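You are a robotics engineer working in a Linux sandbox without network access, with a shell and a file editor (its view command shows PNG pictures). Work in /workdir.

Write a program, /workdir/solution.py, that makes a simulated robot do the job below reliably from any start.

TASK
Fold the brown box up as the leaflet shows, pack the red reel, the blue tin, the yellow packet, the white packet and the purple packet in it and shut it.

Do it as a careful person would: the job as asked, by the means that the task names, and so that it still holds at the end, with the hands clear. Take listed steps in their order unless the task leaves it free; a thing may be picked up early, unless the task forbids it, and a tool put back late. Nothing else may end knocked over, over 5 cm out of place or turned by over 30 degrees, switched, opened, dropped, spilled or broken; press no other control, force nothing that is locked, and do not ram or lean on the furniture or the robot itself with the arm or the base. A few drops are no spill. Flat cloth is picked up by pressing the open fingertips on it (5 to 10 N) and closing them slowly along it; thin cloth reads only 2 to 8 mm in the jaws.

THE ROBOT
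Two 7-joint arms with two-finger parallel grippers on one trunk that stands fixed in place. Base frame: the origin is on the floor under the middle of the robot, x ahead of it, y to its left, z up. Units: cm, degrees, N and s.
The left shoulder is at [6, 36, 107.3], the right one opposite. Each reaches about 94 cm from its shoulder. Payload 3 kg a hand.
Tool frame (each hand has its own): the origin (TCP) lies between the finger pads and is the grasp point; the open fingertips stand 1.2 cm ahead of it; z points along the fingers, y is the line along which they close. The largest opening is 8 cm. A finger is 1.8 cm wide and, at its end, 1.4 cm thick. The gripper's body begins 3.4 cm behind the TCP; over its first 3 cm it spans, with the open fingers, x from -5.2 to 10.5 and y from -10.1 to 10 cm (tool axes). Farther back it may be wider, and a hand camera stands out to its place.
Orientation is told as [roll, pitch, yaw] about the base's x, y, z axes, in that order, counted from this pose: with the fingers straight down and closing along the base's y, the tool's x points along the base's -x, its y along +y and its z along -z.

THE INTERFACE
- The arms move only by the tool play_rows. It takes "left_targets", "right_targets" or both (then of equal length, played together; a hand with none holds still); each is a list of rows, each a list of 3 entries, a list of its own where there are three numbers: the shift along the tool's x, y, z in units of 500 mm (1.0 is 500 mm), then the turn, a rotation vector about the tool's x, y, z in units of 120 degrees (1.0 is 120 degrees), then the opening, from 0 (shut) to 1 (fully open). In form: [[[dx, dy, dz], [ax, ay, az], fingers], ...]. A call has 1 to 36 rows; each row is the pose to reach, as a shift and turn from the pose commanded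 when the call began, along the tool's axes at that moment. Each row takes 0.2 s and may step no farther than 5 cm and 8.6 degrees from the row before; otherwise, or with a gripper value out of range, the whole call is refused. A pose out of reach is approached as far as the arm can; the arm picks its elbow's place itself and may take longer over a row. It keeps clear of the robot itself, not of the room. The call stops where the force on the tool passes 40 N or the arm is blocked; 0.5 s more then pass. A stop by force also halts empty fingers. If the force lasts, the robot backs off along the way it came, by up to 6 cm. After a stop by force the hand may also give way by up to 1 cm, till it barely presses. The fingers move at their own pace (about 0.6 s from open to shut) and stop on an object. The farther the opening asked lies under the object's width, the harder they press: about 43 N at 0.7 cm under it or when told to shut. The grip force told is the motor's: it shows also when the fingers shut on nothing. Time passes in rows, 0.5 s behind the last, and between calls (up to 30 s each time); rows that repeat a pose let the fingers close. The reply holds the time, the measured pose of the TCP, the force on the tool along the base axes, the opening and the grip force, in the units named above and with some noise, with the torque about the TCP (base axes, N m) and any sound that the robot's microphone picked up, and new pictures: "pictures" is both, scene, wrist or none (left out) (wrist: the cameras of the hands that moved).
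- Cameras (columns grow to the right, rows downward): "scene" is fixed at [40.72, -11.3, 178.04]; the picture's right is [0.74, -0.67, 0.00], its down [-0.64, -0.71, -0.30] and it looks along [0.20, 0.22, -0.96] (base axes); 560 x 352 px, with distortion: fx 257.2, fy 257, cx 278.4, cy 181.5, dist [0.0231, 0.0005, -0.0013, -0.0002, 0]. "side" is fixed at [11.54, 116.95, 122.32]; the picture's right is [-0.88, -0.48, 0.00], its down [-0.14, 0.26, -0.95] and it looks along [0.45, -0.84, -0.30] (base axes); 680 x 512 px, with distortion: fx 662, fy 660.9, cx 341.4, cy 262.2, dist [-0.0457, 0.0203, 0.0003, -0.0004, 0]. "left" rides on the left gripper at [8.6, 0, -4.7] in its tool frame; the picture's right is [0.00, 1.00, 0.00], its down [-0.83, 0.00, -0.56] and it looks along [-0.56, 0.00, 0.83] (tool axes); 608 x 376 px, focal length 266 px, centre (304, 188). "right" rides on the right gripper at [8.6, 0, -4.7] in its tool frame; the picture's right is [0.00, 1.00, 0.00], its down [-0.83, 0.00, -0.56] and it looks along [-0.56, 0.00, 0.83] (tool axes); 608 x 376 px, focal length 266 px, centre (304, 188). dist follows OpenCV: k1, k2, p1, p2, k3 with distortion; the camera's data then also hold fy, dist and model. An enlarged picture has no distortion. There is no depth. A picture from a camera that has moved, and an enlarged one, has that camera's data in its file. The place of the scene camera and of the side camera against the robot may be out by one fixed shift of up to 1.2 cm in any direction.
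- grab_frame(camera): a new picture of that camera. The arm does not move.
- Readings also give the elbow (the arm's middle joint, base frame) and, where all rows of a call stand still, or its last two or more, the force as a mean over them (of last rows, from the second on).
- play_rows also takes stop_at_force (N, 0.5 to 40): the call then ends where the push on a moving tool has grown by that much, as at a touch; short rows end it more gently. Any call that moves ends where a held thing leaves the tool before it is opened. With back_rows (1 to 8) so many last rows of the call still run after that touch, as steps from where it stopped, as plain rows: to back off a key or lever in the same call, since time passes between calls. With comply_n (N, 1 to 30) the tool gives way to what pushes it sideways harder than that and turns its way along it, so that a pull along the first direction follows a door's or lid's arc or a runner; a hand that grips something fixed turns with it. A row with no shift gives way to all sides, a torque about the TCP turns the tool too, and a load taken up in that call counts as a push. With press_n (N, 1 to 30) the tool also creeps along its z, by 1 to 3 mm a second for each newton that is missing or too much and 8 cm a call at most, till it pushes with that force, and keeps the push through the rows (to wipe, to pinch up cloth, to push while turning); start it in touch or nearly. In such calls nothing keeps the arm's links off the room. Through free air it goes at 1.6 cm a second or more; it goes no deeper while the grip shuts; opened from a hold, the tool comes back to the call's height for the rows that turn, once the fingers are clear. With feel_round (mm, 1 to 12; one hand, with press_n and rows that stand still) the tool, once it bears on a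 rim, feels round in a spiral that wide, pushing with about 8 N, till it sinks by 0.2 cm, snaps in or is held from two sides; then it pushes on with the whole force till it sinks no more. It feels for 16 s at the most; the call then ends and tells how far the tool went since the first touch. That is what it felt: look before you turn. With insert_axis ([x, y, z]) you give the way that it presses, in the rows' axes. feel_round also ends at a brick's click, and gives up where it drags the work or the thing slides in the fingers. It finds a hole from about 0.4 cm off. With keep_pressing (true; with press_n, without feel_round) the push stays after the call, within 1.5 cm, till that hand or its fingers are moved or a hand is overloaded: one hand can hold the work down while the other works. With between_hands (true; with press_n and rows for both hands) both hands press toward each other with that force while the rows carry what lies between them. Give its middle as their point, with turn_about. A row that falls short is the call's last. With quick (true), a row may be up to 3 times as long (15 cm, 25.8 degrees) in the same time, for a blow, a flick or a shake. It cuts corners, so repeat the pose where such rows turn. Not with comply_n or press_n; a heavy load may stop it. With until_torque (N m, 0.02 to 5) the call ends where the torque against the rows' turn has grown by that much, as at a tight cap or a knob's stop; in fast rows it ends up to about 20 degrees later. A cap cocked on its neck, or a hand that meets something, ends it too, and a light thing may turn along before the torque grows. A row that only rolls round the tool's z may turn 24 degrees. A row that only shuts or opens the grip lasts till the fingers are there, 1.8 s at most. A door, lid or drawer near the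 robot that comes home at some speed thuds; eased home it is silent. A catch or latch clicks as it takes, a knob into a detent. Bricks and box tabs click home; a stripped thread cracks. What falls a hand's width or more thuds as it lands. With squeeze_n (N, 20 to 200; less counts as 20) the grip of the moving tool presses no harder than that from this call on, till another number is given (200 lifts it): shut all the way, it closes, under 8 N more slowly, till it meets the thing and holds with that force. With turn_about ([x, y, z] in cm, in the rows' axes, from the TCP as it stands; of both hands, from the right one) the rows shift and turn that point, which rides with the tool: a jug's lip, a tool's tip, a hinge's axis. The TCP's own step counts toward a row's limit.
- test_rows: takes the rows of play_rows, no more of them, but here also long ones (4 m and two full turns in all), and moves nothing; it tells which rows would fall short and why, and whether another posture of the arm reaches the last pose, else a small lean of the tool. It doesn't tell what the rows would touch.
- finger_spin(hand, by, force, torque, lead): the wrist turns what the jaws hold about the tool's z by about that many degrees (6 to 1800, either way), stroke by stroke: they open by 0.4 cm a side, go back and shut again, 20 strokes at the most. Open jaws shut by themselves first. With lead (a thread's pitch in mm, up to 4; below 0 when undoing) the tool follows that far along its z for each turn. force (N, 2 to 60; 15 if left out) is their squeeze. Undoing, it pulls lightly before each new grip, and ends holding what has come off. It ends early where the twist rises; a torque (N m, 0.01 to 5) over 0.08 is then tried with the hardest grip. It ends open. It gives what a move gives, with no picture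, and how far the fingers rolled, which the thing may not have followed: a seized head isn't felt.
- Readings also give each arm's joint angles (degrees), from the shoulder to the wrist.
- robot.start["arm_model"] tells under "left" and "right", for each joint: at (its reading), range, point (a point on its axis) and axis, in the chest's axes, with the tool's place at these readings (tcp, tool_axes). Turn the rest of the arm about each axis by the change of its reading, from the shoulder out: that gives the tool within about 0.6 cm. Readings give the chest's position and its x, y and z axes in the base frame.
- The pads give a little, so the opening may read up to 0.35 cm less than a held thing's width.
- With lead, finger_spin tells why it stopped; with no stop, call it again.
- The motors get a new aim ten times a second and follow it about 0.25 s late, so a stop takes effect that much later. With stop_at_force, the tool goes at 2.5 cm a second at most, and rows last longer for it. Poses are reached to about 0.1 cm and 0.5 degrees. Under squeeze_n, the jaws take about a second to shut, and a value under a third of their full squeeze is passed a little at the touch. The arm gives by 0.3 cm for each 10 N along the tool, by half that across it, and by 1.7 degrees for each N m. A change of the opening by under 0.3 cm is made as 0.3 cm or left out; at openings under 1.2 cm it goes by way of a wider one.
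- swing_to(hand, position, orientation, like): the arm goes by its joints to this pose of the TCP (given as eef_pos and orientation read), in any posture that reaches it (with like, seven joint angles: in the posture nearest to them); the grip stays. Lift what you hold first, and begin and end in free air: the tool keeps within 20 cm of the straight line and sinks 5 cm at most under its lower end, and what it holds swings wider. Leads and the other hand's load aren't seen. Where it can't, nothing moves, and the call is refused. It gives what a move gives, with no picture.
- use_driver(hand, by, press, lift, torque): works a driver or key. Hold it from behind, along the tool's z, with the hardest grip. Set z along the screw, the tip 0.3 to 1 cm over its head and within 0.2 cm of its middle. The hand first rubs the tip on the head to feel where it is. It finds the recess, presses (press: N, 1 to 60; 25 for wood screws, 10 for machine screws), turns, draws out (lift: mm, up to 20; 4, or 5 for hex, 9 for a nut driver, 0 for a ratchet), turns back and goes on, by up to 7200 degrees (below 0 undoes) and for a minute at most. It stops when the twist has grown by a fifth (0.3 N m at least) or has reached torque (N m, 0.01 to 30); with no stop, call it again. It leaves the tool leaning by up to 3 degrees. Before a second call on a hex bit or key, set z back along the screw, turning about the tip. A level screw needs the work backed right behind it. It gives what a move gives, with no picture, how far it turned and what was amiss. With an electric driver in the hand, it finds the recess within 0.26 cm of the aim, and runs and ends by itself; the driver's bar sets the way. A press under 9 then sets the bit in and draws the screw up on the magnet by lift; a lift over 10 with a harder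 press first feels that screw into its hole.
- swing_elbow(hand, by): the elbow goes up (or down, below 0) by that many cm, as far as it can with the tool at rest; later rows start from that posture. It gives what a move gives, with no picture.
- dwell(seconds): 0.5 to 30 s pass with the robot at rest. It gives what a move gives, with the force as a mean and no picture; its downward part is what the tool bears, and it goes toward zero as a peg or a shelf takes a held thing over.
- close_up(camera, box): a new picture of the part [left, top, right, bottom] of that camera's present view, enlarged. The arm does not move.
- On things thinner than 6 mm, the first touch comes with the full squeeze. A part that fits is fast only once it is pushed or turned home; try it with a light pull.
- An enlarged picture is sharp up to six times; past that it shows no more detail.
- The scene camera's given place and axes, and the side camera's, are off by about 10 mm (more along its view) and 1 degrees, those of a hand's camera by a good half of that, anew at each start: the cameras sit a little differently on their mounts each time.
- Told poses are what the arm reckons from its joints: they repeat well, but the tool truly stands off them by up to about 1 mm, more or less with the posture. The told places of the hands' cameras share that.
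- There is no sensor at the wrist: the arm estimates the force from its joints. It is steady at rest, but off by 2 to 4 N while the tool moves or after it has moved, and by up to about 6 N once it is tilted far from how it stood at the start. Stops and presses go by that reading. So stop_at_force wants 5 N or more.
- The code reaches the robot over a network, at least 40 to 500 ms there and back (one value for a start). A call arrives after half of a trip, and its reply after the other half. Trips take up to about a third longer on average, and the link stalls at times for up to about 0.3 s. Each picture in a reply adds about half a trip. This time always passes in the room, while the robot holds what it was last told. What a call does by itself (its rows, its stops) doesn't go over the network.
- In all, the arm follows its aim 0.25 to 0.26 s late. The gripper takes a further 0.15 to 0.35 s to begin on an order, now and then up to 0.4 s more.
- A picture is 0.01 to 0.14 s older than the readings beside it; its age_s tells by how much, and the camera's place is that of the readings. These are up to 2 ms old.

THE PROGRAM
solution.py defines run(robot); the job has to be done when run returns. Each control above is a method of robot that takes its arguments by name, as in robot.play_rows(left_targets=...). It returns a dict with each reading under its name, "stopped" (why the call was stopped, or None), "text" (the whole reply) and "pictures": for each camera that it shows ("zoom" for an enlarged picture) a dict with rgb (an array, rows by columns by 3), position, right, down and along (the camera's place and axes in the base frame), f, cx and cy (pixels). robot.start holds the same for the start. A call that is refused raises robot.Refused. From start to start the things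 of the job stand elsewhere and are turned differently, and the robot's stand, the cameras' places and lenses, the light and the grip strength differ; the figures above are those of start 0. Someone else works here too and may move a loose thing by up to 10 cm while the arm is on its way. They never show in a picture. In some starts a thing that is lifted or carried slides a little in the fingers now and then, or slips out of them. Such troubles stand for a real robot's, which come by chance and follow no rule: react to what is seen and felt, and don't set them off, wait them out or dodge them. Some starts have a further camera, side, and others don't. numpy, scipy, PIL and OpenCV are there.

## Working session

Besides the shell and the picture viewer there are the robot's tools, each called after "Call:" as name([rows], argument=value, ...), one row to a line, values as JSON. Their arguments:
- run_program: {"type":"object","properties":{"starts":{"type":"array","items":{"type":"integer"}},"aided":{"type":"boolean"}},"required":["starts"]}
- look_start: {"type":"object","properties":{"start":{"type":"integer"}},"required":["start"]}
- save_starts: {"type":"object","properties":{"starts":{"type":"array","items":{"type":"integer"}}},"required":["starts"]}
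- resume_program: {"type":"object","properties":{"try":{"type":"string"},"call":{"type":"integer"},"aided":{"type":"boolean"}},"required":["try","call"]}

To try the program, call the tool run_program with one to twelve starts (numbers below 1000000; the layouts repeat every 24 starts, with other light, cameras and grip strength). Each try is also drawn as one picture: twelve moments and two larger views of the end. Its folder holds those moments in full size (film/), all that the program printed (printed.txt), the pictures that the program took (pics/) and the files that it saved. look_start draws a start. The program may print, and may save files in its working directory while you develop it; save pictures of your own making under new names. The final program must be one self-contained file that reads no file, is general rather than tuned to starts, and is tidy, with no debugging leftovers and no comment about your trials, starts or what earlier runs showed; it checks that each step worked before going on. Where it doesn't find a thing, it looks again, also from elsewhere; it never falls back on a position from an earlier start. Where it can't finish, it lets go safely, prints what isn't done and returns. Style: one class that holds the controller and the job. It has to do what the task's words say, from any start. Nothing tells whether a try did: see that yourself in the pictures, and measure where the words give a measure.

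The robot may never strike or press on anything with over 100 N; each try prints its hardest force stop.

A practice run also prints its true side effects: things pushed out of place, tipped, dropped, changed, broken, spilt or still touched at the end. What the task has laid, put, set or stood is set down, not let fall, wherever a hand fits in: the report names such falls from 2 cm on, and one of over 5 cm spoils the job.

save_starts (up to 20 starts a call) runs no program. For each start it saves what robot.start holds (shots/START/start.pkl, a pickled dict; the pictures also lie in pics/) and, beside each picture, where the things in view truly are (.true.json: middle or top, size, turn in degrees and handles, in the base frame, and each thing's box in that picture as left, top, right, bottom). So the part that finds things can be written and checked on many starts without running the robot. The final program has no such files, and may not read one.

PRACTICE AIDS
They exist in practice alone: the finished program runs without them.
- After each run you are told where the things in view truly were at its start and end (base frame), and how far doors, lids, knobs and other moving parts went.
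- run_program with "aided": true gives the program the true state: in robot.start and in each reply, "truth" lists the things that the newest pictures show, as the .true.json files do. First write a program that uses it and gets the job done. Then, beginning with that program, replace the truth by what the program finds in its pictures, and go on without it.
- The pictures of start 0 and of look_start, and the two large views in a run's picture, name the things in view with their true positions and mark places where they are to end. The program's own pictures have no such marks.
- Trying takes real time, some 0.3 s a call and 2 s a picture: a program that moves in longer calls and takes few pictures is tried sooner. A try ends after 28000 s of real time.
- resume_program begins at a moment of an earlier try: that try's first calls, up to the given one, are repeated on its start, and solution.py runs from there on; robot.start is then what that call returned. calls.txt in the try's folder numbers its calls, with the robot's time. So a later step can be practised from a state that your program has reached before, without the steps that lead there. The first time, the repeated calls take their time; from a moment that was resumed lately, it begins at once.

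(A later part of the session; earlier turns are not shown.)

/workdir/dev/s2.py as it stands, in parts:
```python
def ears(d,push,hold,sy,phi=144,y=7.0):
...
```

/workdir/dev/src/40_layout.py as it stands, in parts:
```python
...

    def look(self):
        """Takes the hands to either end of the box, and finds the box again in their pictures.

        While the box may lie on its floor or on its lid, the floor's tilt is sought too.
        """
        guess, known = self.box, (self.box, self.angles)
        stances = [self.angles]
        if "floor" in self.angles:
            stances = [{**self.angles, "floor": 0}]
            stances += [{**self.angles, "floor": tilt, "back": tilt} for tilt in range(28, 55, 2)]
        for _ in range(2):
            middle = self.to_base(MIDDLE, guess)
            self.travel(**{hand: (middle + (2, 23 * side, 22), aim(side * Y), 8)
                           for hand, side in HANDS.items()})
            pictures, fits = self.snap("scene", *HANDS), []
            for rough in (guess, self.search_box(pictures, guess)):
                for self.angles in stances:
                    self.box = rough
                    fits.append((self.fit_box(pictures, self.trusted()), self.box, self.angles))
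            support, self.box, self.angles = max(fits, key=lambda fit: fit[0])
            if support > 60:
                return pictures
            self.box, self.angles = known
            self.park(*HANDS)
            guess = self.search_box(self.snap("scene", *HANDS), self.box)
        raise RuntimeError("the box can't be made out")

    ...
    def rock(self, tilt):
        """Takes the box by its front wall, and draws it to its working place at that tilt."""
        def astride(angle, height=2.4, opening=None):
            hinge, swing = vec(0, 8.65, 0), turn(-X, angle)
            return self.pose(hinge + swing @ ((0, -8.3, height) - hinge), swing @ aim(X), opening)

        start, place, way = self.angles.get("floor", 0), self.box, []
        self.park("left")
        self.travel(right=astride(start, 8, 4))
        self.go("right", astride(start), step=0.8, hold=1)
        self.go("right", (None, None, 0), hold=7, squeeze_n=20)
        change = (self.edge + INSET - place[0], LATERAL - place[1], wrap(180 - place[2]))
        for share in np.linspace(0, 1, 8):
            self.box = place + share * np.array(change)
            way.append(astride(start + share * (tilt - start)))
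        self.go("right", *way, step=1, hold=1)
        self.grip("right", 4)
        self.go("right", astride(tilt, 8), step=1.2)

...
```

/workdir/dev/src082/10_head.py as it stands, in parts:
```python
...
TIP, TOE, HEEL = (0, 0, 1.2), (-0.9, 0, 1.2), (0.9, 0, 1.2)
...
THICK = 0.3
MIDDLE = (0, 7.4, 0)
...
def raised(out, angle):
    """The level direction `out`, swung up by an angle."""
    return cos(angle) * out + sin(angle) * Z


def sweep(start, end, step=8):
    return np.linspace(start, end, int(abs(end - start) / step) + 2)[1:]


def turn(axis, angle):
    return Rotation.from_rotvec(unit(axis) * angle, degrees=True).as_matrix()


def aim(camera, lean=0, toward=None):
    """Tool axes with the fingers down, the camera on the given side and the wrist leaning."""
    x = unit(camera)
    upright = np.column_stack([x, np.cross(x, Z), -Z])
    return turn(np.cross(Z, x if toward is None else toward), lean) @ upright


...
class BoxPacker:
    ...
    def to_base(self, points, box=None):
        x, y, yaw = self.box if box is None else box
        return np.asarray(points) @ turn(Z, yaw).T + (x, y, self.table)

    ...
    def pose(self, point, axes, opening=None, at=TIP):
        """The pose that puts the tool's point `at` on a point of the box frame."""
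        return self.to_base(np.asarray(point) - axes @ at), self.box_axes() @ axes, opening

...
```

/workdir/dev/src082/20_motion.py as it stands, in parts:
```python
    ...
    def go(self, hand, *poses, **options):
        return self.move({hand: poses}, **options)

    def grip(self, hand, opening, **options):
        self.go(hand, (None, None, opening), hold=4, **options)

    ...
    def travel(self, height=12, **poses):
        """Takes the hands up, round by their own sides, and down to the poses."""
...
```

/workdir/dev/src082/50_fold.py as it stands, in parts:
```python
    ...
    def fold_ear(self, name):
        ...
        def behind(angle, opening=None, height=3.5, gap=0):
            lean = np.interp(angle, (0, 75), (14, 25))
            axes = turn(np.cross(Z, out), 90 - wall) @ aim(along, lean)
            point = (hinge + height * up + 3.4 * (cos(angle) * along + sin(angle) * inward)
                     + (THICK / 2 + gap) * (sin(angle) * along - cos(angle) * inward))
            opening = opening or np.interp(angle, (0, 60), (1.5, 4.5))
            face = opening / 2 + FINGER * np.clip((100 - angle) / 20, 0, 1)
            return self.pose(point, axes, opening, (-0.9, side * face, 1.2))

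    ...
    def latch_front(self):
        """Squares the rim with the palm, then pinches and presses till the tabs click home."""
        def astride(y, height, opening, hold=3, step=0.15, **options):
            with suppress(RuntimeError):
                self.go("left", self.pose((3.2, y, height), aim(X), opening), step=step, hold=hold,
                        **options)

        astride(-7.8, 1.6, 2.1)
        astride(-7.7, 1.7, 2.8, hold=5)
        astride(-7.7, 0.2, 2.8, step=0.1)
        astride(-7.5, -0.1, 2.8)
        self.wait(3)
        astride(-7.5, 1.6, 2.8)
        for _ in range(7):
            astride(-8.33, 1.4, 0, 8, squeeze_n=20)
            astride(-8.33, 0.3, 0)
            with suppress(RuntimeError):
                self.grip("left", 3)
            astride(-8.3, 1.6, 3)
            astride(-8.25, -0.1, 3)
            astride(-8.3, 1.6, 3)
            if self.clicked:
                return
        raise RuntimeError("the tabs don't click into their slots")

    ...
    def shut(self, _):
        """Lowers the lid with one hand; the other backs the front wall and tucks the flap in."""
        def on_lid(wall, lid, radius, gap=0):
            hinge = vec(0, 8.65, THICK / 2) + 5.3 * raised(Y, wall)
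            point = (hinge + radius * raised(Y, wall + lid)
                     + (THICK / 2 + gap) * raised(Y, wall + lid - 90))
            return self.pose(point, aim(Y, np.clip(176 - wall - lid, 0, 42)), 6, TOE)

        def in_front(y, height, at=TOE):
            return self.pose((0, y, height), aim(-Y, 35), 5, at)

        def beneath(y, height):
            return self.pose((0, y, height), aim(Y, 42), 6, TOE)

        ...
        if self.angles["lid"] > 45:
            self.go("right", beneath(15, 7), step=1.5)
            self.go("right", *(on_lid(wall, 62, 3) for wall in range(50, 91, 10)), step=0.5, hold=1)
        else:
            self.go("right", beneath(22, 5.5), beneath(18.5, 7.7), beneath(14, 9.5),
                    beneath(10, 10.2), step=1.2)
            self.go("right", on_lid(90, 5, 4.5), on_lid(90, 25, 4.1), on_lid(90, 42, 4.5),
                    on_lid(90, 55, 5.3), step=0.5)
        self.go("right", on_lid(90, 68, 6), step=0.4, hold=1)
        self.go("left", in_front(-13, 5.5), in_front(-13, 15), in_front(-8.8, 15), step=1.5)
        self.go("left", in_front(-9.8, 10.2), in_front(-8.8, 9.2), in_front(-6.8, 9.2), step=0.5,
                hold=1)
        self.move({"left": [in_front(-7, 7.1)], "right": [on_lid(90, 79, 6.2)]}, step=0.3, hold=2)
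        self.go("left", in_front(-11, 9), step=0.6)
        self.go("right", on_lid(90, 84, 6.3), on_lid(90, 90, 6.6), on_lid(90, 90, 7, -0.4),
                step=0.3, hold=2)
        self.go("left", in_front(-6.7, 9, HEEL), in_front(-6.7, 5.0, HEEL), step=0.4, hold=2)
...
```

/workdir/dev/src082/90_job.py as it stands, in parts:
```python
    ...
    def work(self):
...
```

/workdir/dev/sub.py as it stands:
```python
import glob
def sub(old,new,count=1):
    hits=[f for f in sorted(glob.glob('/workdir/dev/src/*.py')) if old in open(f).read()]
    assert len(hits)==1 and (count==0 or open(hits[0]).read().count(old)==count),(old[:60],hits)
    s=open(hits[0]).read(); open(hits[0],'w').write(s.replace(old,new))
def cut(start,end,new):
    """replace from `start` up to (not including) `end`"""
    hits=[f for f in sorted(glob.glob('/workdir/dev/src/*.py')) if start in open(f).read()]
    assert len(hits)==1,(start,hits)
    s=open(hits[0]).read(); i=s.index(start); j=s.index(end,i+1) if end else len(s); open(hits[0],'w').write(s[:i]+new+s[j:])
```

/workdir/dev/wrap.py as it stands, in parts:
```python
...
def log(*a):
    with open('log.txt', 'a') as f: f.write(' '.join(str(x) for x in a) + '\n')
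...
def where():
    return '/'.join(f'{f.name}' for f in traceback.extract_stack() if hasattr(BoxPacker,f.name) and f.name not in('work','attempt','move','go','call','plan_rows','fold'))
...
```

```bash
cd /workdir && cat > /tmp/e.py <<'E'
import sys; sys.path.insert(0,'dev')
from sub import *
cut('''    def look(self):''','''        for _ in range(2):
            middle = self.to_base(MIDDLE, guess)''','''    def stances(self):
        """The hinge angles for each way the box may lie: on its floor, or tilted onto its lid.

        Without the flat flap's edge in view, a change of tilt can't be told from a shift.
        """
        if "floor" not in self.angles:
            return [self.angles]
        tilts = [self.angles["back"]] if "flap" in self.angles else np.arange(32, 49, 0.5)
        return [{**self.angles, "floor": 0},
                *({**self.angles, "floor": tilt, "back": tilt} for tilt in tilts)]

    def look(self):
        """Takes the hands to either end of the box, and finds the box again in their pictures."""
        guess, known, stances = self.box, (self.box, self.angles), self.stances()
''')
sub('''        self.go("right", (None, None, 0), hold=7, squeeze_n=20)
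        change''','''        self.go("right", (None, None, 0), hold=7, squeeze_n=20)
        if self.reading["right_width"] < 0.5:
            raise RuntimeError("the front wall isn't in the fingers")
        change''')
sub('''            lean = np.interp(angle, (0, 75), (14, 25))
            axes = turn(np.cross(Z, out), 90 - wall) @ aim(along, lean)
            point = (hinge + height * up + 3.4 * (cos''','''            lean, lever = (np.interp(angle, (0, 75), ends) for ends in ((14, 25), (4.4, 3.4)))
            axes = turn(np.cross(Z, out), 90 - wall) @ aim(along, lean)
            point = (hinge + height * up + lever * (cos''')
sub('''                self.grip("left", 3)
            astride(-8.3, 1.6, 3)''','''                self.grip("left", 3)
            astride(-8.3, 1.28, 3, step=1)''')
sub('''aim(Y, np.clip(176 - wall - lid, 0, 42)), 6, TOE)''','''aim(Y, lean), 6, TOE)''')
sub('''                     + (THICK / 2 + gap) * raised(Y, wall + lid - 90))
''','''                     + (THICK / 2 + gap) * raised(Y, wall + lid - 90))
            lean = np.interp(wall + lid, (75, 95, 134, 176), (60, 42, 42, 0))
''')
cut('''        def beneath(y, height):''','''        self.go("right", on_lid(90, 68, 6)''','''        def beneath(y, height=5.5, lean=42):
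            return self.pose((0, y, height), aim(Y, lean), 6, TOE)

        bent = 30 if self.angles["lid"] > 15 else 0
        self.travel(left=in_front(-10.5, 5), right=beneath(31))
        self.go("left", in_front(-8.8, 5), step=0.4)
        self.go("right", beneath(25), beneath(19.5, 8.4, 60), on_lid(58 - bent / 3, bent, 4.5),
                step=1.2)
        self.go("right", *(on_lid(wall, bent, 4.5) for wall in sweep(58, 90)), on_lid(90, 30, 4.4),
                on_lid(90, 42, 4.6), on_lid(90, 55, 5.3), step=0.5)
''')
sub('''        """Lowers the lid with one hand; the other backs the front wall and tucks the flap in."""
''','''        """Lowers the lid with one hand; the other backs the front wall and tucks the flap in.

        The back wall comes upright before the lid bends, or the wings would catch on the ears.
        """
''')
E
python3 /tmp/e.py && python3 dev/build.py dump=1 && EDGE=44 Q=1 GEO=1 IK=1 python3 dev/dry.py 0 18 | grep -v "! " | cut -c1-200 | tail -30; cat dev/x_fault.py | head -60; cat dev/build.py
```

```text
LAYOUT 18 44.0
   drag [ 63.  -2. 174.] [ 47.   2. 180.]
   slide red reel left [55. 32.] -> [57. 30.] 4
   slide blue tin left [82. 18.] -> [79. 18.] 5
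   slide yellow packet left [86.  5.] -> [72. 23.] 24
  #134 WITHDRAW the front wall isn't in the fingers ['attempt', 'f', 'fold', 'lay_out', 'rock', 'rock']

def MAIN(d):
    rng=np.random.default_rng(int(abs(d.T['brown box']['centre'][0]*1000+d.T['brown box']['centre'][1]*10))+1)
    drops=set(rng.choice(list(ITEMS),3,replace=False)); aborts={'shut the box':int(rng.integers(4,11))}
    log('  FAULTS !',*drops,aborts); go=d.go; check=d.check_grip; cnt={}
    def go2(h,*p,**k):
        w=where()
        if d.step in aborts and not any(x in w for x in('look','lay_out','withdraw')):
            cnt[d.step]=cnt.get(d.step,0)+1
            if cnt[d.step]==aborts[d.step]: raise RuntimeError('injected')
        return go(h,*p,**k)
    def check2(name,h):
        check(name,h)
        if name not in drops or not where().endswith('put'): return
        drops.discard(name); p=d.to_box(d.goal[h][0]+d.goal[h][1]@TIP); A=d.box_axes().T@d.goal[h][1]
        if h=='left': p[1]=rng.uniform(-11,-1.7)
        else: p[0]=rng.uniform(-12,p[0])
        d.carrying=None; A=turn(Z,rng.uniform(-10,10))@A; v=np.array((0,1.,0) if h=='left' else (1.,0,0)); go(h,d.pose(p-3*v,A)); go(h,d.pose(p-2.9*v,A,8),d.pose(p+2*v,A,8),step=1); d.wait(1); t=d.T[name]
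        log(f'  DROP ! {name} at {p[:2]} ->',d.to_box(t['centre']).round(1),t['yaw'],t['tilt']); raise RuntimeError('dropped')
    d.go=go2; d.check_grip=check2; d.work()
#!/usr/bin/env python3
"""build.py [final | key=value ...]: first= last= trace=a,b dump=0 guard=0 resume=run:index extra=file"""
import sys,glob,zlib,base64,pickle
src=''.join(open(f).read() for f in sorted(glob.glob('/workdir/dev/src/*.py')))
if 'final' not in sys.argv:
    o=dict(a.split('=') for a in sys.argv[1:]); state=None; first=int(o.get('first',0))
    if 'resume' in o:
        r,i=o['resume'].split(':'); raw=open(f'/workdir/runs/{r}/state{int(i):02d}.pkl','rb').read(); n,first,_=pickle.loads(raw); print('resume',r,'call',n); state=base64.b64encode(zlib.compress(raw)).decode()
    src+=open('/workdir/dev/wrap.py').read()+f"FIRST,LAST,TRACE,DUMP,GUARD={first},{o.get('last')},{[t for t in o.get('trace','').split(',') if t]},{o.get('dump',1)},{o.get('guard',0)}\nSTATE={state!r}\n"
    if 'extra' in o: src+=open(o['extra']).read()
open('/workdir/solution.py','w').write(src); compile(src,'solution.py','exec')Traceback (most recent call last):
  File "/workdir/dev/dry.py", line 83, in <module>
    d.park(*HANDS); d.work(); os.chdir('/workdir')
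                    ~~~~~~^^
  File "<string>", line 1541, in work
  File "<string>", line 1529, in attempt
  File "<string>", line 1653, in f
  File "<string>", line 1459, in fold
  File "/workdir/dev/dry.py", line 71, in measure
    def measure(s,n,*a): return s.angles[n]
                                ~~~~~~~~^^^
KeyError: 'far wing'
```

```bash
cd /workdir && grep -n "width" dev/dry.py | cut -c1-260
```

```text
29:            s.r[h+'_eef_pos']=q; s.r[h+'_orientation']=Rotation.from_matrix(S@DOWN).as_euler('xyz',degrees=True); s.r[h+'_width']=w*8; N=len(rows)
```

```bash
cd /workdir && sed -i "29s/s.r\[h+'_width'\]=w\*8/s.r[h+'_width']=max(w*8,.9)/" dev/dry.py && for e in 44 53; do EDGE=$e Q=1 GEO=1 IK=1 python3 dev/dry.py 0 18 | grep -v "! " | cut -c1-200 | tail -14; done; cat > dev/x_abort.py <<'E'

def MAIN(d):
    k=int(abs(d.T['brown box']['centre'][0]*10+d.T['brown box']['centre'][1]*10)+.5)%4
    at={0:0,1:4,2:4,3:7}[k]; log('  FAULTS ! abort',at); go=d.go; cnt=[0]
    def go2(h,*p,**k):
        if where().endswith('shut') or where().endswith('shut/go2'):
            cnt[0]+=1
            if cnt[0]==at: raise RuntimeError('injected')
        return go(h,*p,**k)
    d.go=go2; d.work()
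E
grep -n "def where" -A4 dev/wrap.py | cut -c1-330; python3 dev/build.py dump=1 extra=dev/x_abort.py
```

```text
  near pack the white packet lift right finger inner -0.0
  near pack the purple packet put right palm far side 0.1
  near pack the purple packet grip right palm far side 0.1
  near pack the purple packet grip right finger far side 0.1
  near pack the purple packet lift right finger far side 0.1
  near push the box onto the table push_on left finger near side -1.0
  near push the box onto the table push_on left finger lid -1.1
  near push the box onto the table push_on left finger near wing -1.0
  limit fold the far side left 11 fold_side/crease/bend_far/travel J4 [-88.  32. 109. 163. -81.  37. -49.]
  limit fold the near side left 11 fold_side/crease/travel J4 [-88.  32. 109. 163. -81.  37. -49.]
  limit fold the near front ear left 7 fold_ear/travel J4 [-77.  30.  91. 167. -65.  18. -15.]
  limit fold the near back ear right 11 fold_ear/travel J4 [-69.  30.  90. 163. -61.  21. -13.]
  limit fold the back right 12 raise_back J4 [-122.   31.  104.  162.    7.   35. -109.]
  limit fold the flap right 11 look/look/travel J4 [-117.   31.  103.  163.    8.   32. -108.]
LAYOUT 18 53.0
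   drag [ 63.  -2. 174.] [ 57.   2. 180.]
   slide red reel left [55. 32.] -> [66. 29.] 13
   slide blue tin left [82. 18.] -> [79. 28.] 12
  #24 WITHDRAW there is no room for the yellow packet ['attempt', 'f', 'clear_table', 'stow', 'slide', 'way_out']
  #30 WITHDRAW there is no room for the yellow packet ['attempt', 'f', 'clear_table', 'stow', 'slide', 'way_out']
  #36 WITHDRAW there is no room for the yellow packet ['attempt', 'f', 'clear_table', 'stow', 'slide', 'way_out']
  #42 WITHDRAW there is no room for the yellow packet ['attempt', 'f', 'clear_table', 'stow', 'slide', 'way_out']
  #48 WITHDRAW there is no room for the yellow packet ['attempt', 'f', 'clear_table', 'stow', 'slide', 'way_out']
  #54 WITHDRAW there is no room for the yellow packet ['attempt', 'f', 'clear_table', 'stow', 'slide', 'way_out']
Stopped, as there is no room for the yellow packet. Not done: lay the blank out, fold the far side, fold the near side, fold the far front ear, fold the near front ear, fold the far back ear, fold the
23:def where():
24-    return '/'.join(f'{f.name}' for f in traceback.extract_stack() if hasattr(BoxPacker,f.name) and f.name not in('work','attempt','move','go','call','plan_rows','fold'))
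25-ab=lambda n:''.join(w[0] if w in('left','right') else w[:2].title() for w in n[10:].split())
26-class Dev(BoxPacker):
27-    lastbox=None; count=[]; fresh=(); seen2={}; n=0; trace=(); digits=0
```

```bash
cd /workdir && for a in "44 18" "53 9" "53 22"; do set -- $a; EDGE=$1 Q=1 GEO=1 IK=1 python3 dev/dry.py 0 $2 | grep "LAYOUT\|shut the box\|ear \|The box" | cut -c1-150 ; done
```

```text
LAYOUT 18 44.0
The box is folded, packed and shut.
  near fold the far side bend_far left finger near side 0.1
  near fold the far front ear fold_ear left finger far side -0.0
  near fold the near front ear fold_ear left finger near side -0.0
  near fold the far back ear fold_ear left block far front ear 0.3
  near fold the far back ear fold_ear right finger far side -0.0
  near fold the near back ear fold_ear left block far front ear 0.3
  near fold the near back ear fold_ear right finger near side -0.0
  near fold the back raise_back left palm front -0.7
  near fold the back raise_back left palm rim -0.7
  near fold the back raise_back left palm inner -0.7
  near fold the back grip left palm front -0.7
  near fold the back grip left finger front -0.5
  near fold the back grip left palm rim -0.7
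  near fold the back grip left palm inner -0.7
  near fold the back grip left finger inner -0.5
  near fold the far wing bend_far left finger near wing -0.1
  near fold the flap crease left palm far wing 0.2
  near fold the flap crease right finger TABLE 0.4
  near pack the red reel put left palm far side 0.1
  near pack the red reel grip left palm far side 0.1
  near pack the red reel grip left finger far side 0.3
  near pack the red reel lift left finger far side 0.3
  near pack the blue tin put left palm near side 0.1
  near pack the blue tin grip left palm near side 0.1
  near pack the blue tin grip left finger near side 0.2
  near pack the blue tin lift left finger near side 0.2
  near pack the yellow packet put left palm near side 0.1
  near pack the yellow packet grip left palm near side 0.1
  near pack the yellow packet grip left finger near side 0.1
  near pack the yellow packet lift left finger near side 0.1
  near pack the white packet put right palm front 0.1
  near pack the white packet put right palm rim 0.1
  near pack the white packet put right palm inner 0.1
  near pack the white packet grip right palm front 0.1
  near pack the white packet grip right palm rim 0.1
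  near pack the white packet grip right finger rim -0.0
  near pack the white packet grip right palm inner 0.1
  near pack the white packet grip right finger inner -0.0
  near pack the white packet lift right finger rim -0.0
  near pack the white packet lift right finger inner -0.0
  near pack the purple packet put right palm far side 0.1
  near pack the purple packet grip right palm far side 0.1
  near pack the purple packet grip right finger far side 0.1
  near pack the purple packet lift right finger far side 0.1
  near push the box onto the table push_on left finger near side -1.0
  near push the box onto the table push_on left finger lid -1.1
  near push the box onto the table push_on left finger near wing -1.0
  limit fold the near side left 11 fold_side/crease/travel J4 [-88.  32. 109. 163. -81.  37. -49.]
  limit fold the near front ear left 7 fold_ear/travel J4 [-77.  30.  91. 167. -65.  18. -15.]
  limit fold the near back ear right 11 fold_ear/travel J4 [-69.  30.  90. 163. -61.  21. -13.]
LAYOUT 9 53.0
The box is folded, packed and shut.
  near fold the far side bend_far left finger near side 0.1
  near fold the far front ear fold_ear left finger far side -0.0
  near fold the near front ear fold_ear left finger near side -0.0
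  near fold the far back ear fold_ear left block far front ear 0.3
  near fold the far back ear fold_ear right finger far side -0.0
  near fold the near back ear fold_ear left block far front ear 0.3
  near fold the near back ear fold_ear right finger near side -0.0
  near fold the back raise_back left palm front -0.7
  near fold the back raise_back left palm rim -0.7
  near fold the back raise_back left palm inner -0.7
  near fold the back grip left palm front -0.7
  near fold the back grip left finger front -0.5
  near fold the back grip left palm rim -0.7
  near fold the back grip left palm inner -0.7
  near fold the back grip left finger inner -0.5
  near fold the far wing bend_far left finger near wing -0.1
  near fold the flap crease left palm far wing 0.2
  near fold the flap crease right finger TABLE 0.4
  near pack the red reel put left palm far side 0.1
  near pack the red reel grip left palm far side 0.1
  near pack the red reel grip left finger far side 0.3
  near pack the red reel lift left finger far side 0.3
  near pack the blue tin put left palm near side 0.1
  near pack the blue tin grip left palm near side 0.1
  near pack the blue tin grip left finger near side 0.2
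  near pack the blue tin lift left finger near side 0.2
  near pack the yellow packet put left palm near side 0.1
  near pack the yellow packet grip left palm near side 0.1
  near pack the yellow packet grip left finger near side 0.1
  near pack the yellow packet lift left finger near side 0.1
  near pack the white packet put right palm front 0.1
  near pack the white packet put right palm rim 0.1
  near pack the white packet put right palm inner 0.1
  near pack the white packet grip right palm front 0.1
  near pack the white packet grip right palm rim 0.1
  near pack the white packet grip right finger rim -0.0
  near pack the white packet grip right palm inner 0.1
  near pack the white packet grip right finger inner -0.0
  near pack the white packet lift right finger rim -0.0
  near pack the white packet lift right finger inner -0.0
  near pack the purple packet put right palm far side 0.1
  near pack the purple packet grip right palm far side 0.1
  near pack the purple packet grip right finger far side 0.1
  near pack the purple packet lift right finger far side 0.1
  near push the box onto the table push_on left finger near side -1.0
  near push the box onto the table push_on left finger lid -1.1
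  near push the box onto the table push_on left finger near wing -1.0
LAYOUT 22 53.0
The box is folded, packed and shut.
  near fold the far side bend_far left finger near side 0.1
  near fold the far front ear fold_ear left finger far side -0.0
  near fold the near front ear fold_ear left finger near side -0.0
  near fold the far back ear fold_ear left block far front ear 0.3
  near fold the far back ear fold_ear right finger far side -0.0
  near fold the near back ear fold_ear left block far front ear 0.3
  near fold the near back ear fold_ear right finger near side -0.0
  near fold the back raise_back left palm front -0.7
  near fold the back raise_back left palm rim -0.7
  near fold the back raise_back left palm inner -0.7
  near fold the back grip left palm front -0.7
  near fold the back grip left finger front -0.5
  near fold the back grip left palm rim -0.7
  near fold the back grip left palm inner -0.7
  near fold the back grip left finger inner -0.5
  near fold the far wing bend_far left finger near wing -0.1
  near fold the flap crease left palm far wing 0.2
  near fold the flap crease right finger TABLE 0.4
  near pack the red reel put left palm far side 0.1
  near pack the red reel grip left palm far side 0.1
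  near pack the red reel grip left finger far side 0.3
  near pack the red reel lift left finger far side 0.3
  near pack the blue tin put left palm near side 0.1
  near pack the blue tin grip left palm near side 0.1
  near pack the blue tin grip left finger near side 0.2
  near pack the blue tin lift left finger near side 0.2
  near pack the yellow packet put left palm near side 0.1
  near pack the yellow packet grip left palm near side 0.1
  near pack the yellow packet grip left finger near side 0.1
  near pack the yellow packet lift left finger near side 0.1
  near pack the white packet put right palm front 0.1
  near pack the white packet put right palm rim 0.1
  near pack the white packet put right palm inner 0.1
  near pack the white packet grip right palm front 0.1
  near pack the white packet grip right palm rim 0.1
  near pack the white packet grip right finger rim -0.0
  near pack the white packet grip right palm inner 0.1
  near pack the white packet grip right finger inner -0.0
  near pack the white packet lift right finger rim -0.0
  near pack the white packet lift right finger inner -0.0
  near pack the purple packet put right palm far side 0.1
  near pack the purple packet grip right palm far side 0.1
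  near pack the purple packet grip right finger far side 0.1
  near pack the purple packet lift right finger far side 0.1
  near push the box onto the table push_on left finger near side -1.0
  near push the box onto the table push_on left finger lid -1.1
  near push the box onto the table push_on left finger near wing -1.0
  limit fold the near side right 1 fold_side/crease J2 [  48.   98.  -85.   27.   90.   98. -159.]
  limit fold the far front ear right -2 fold_ear J2 [  49.  101.  -92.   27.   90.   95. -157.]
  limit fold the near front ear right -2 fold_ear J2 [  49.  101.  -92.   27.   90.   95. -157.]
  limit fold the far back ear right 6 fold_ear J2 [ 32.  93. -75.  27.  90.  91. -86.]
  limit fold the near back ear right 3 fold_ear J2 [ 44.  96. -81.  27.  90. 113. -76.]
  limit fold the near wing right -1 fold_wing/crease J2 [  32.  100.  -88.   27.   90.  112. -176.]
  limit shut the box right 4 shut J2 [ 51.  95. -92.  27.  90. 104. -66.]
```

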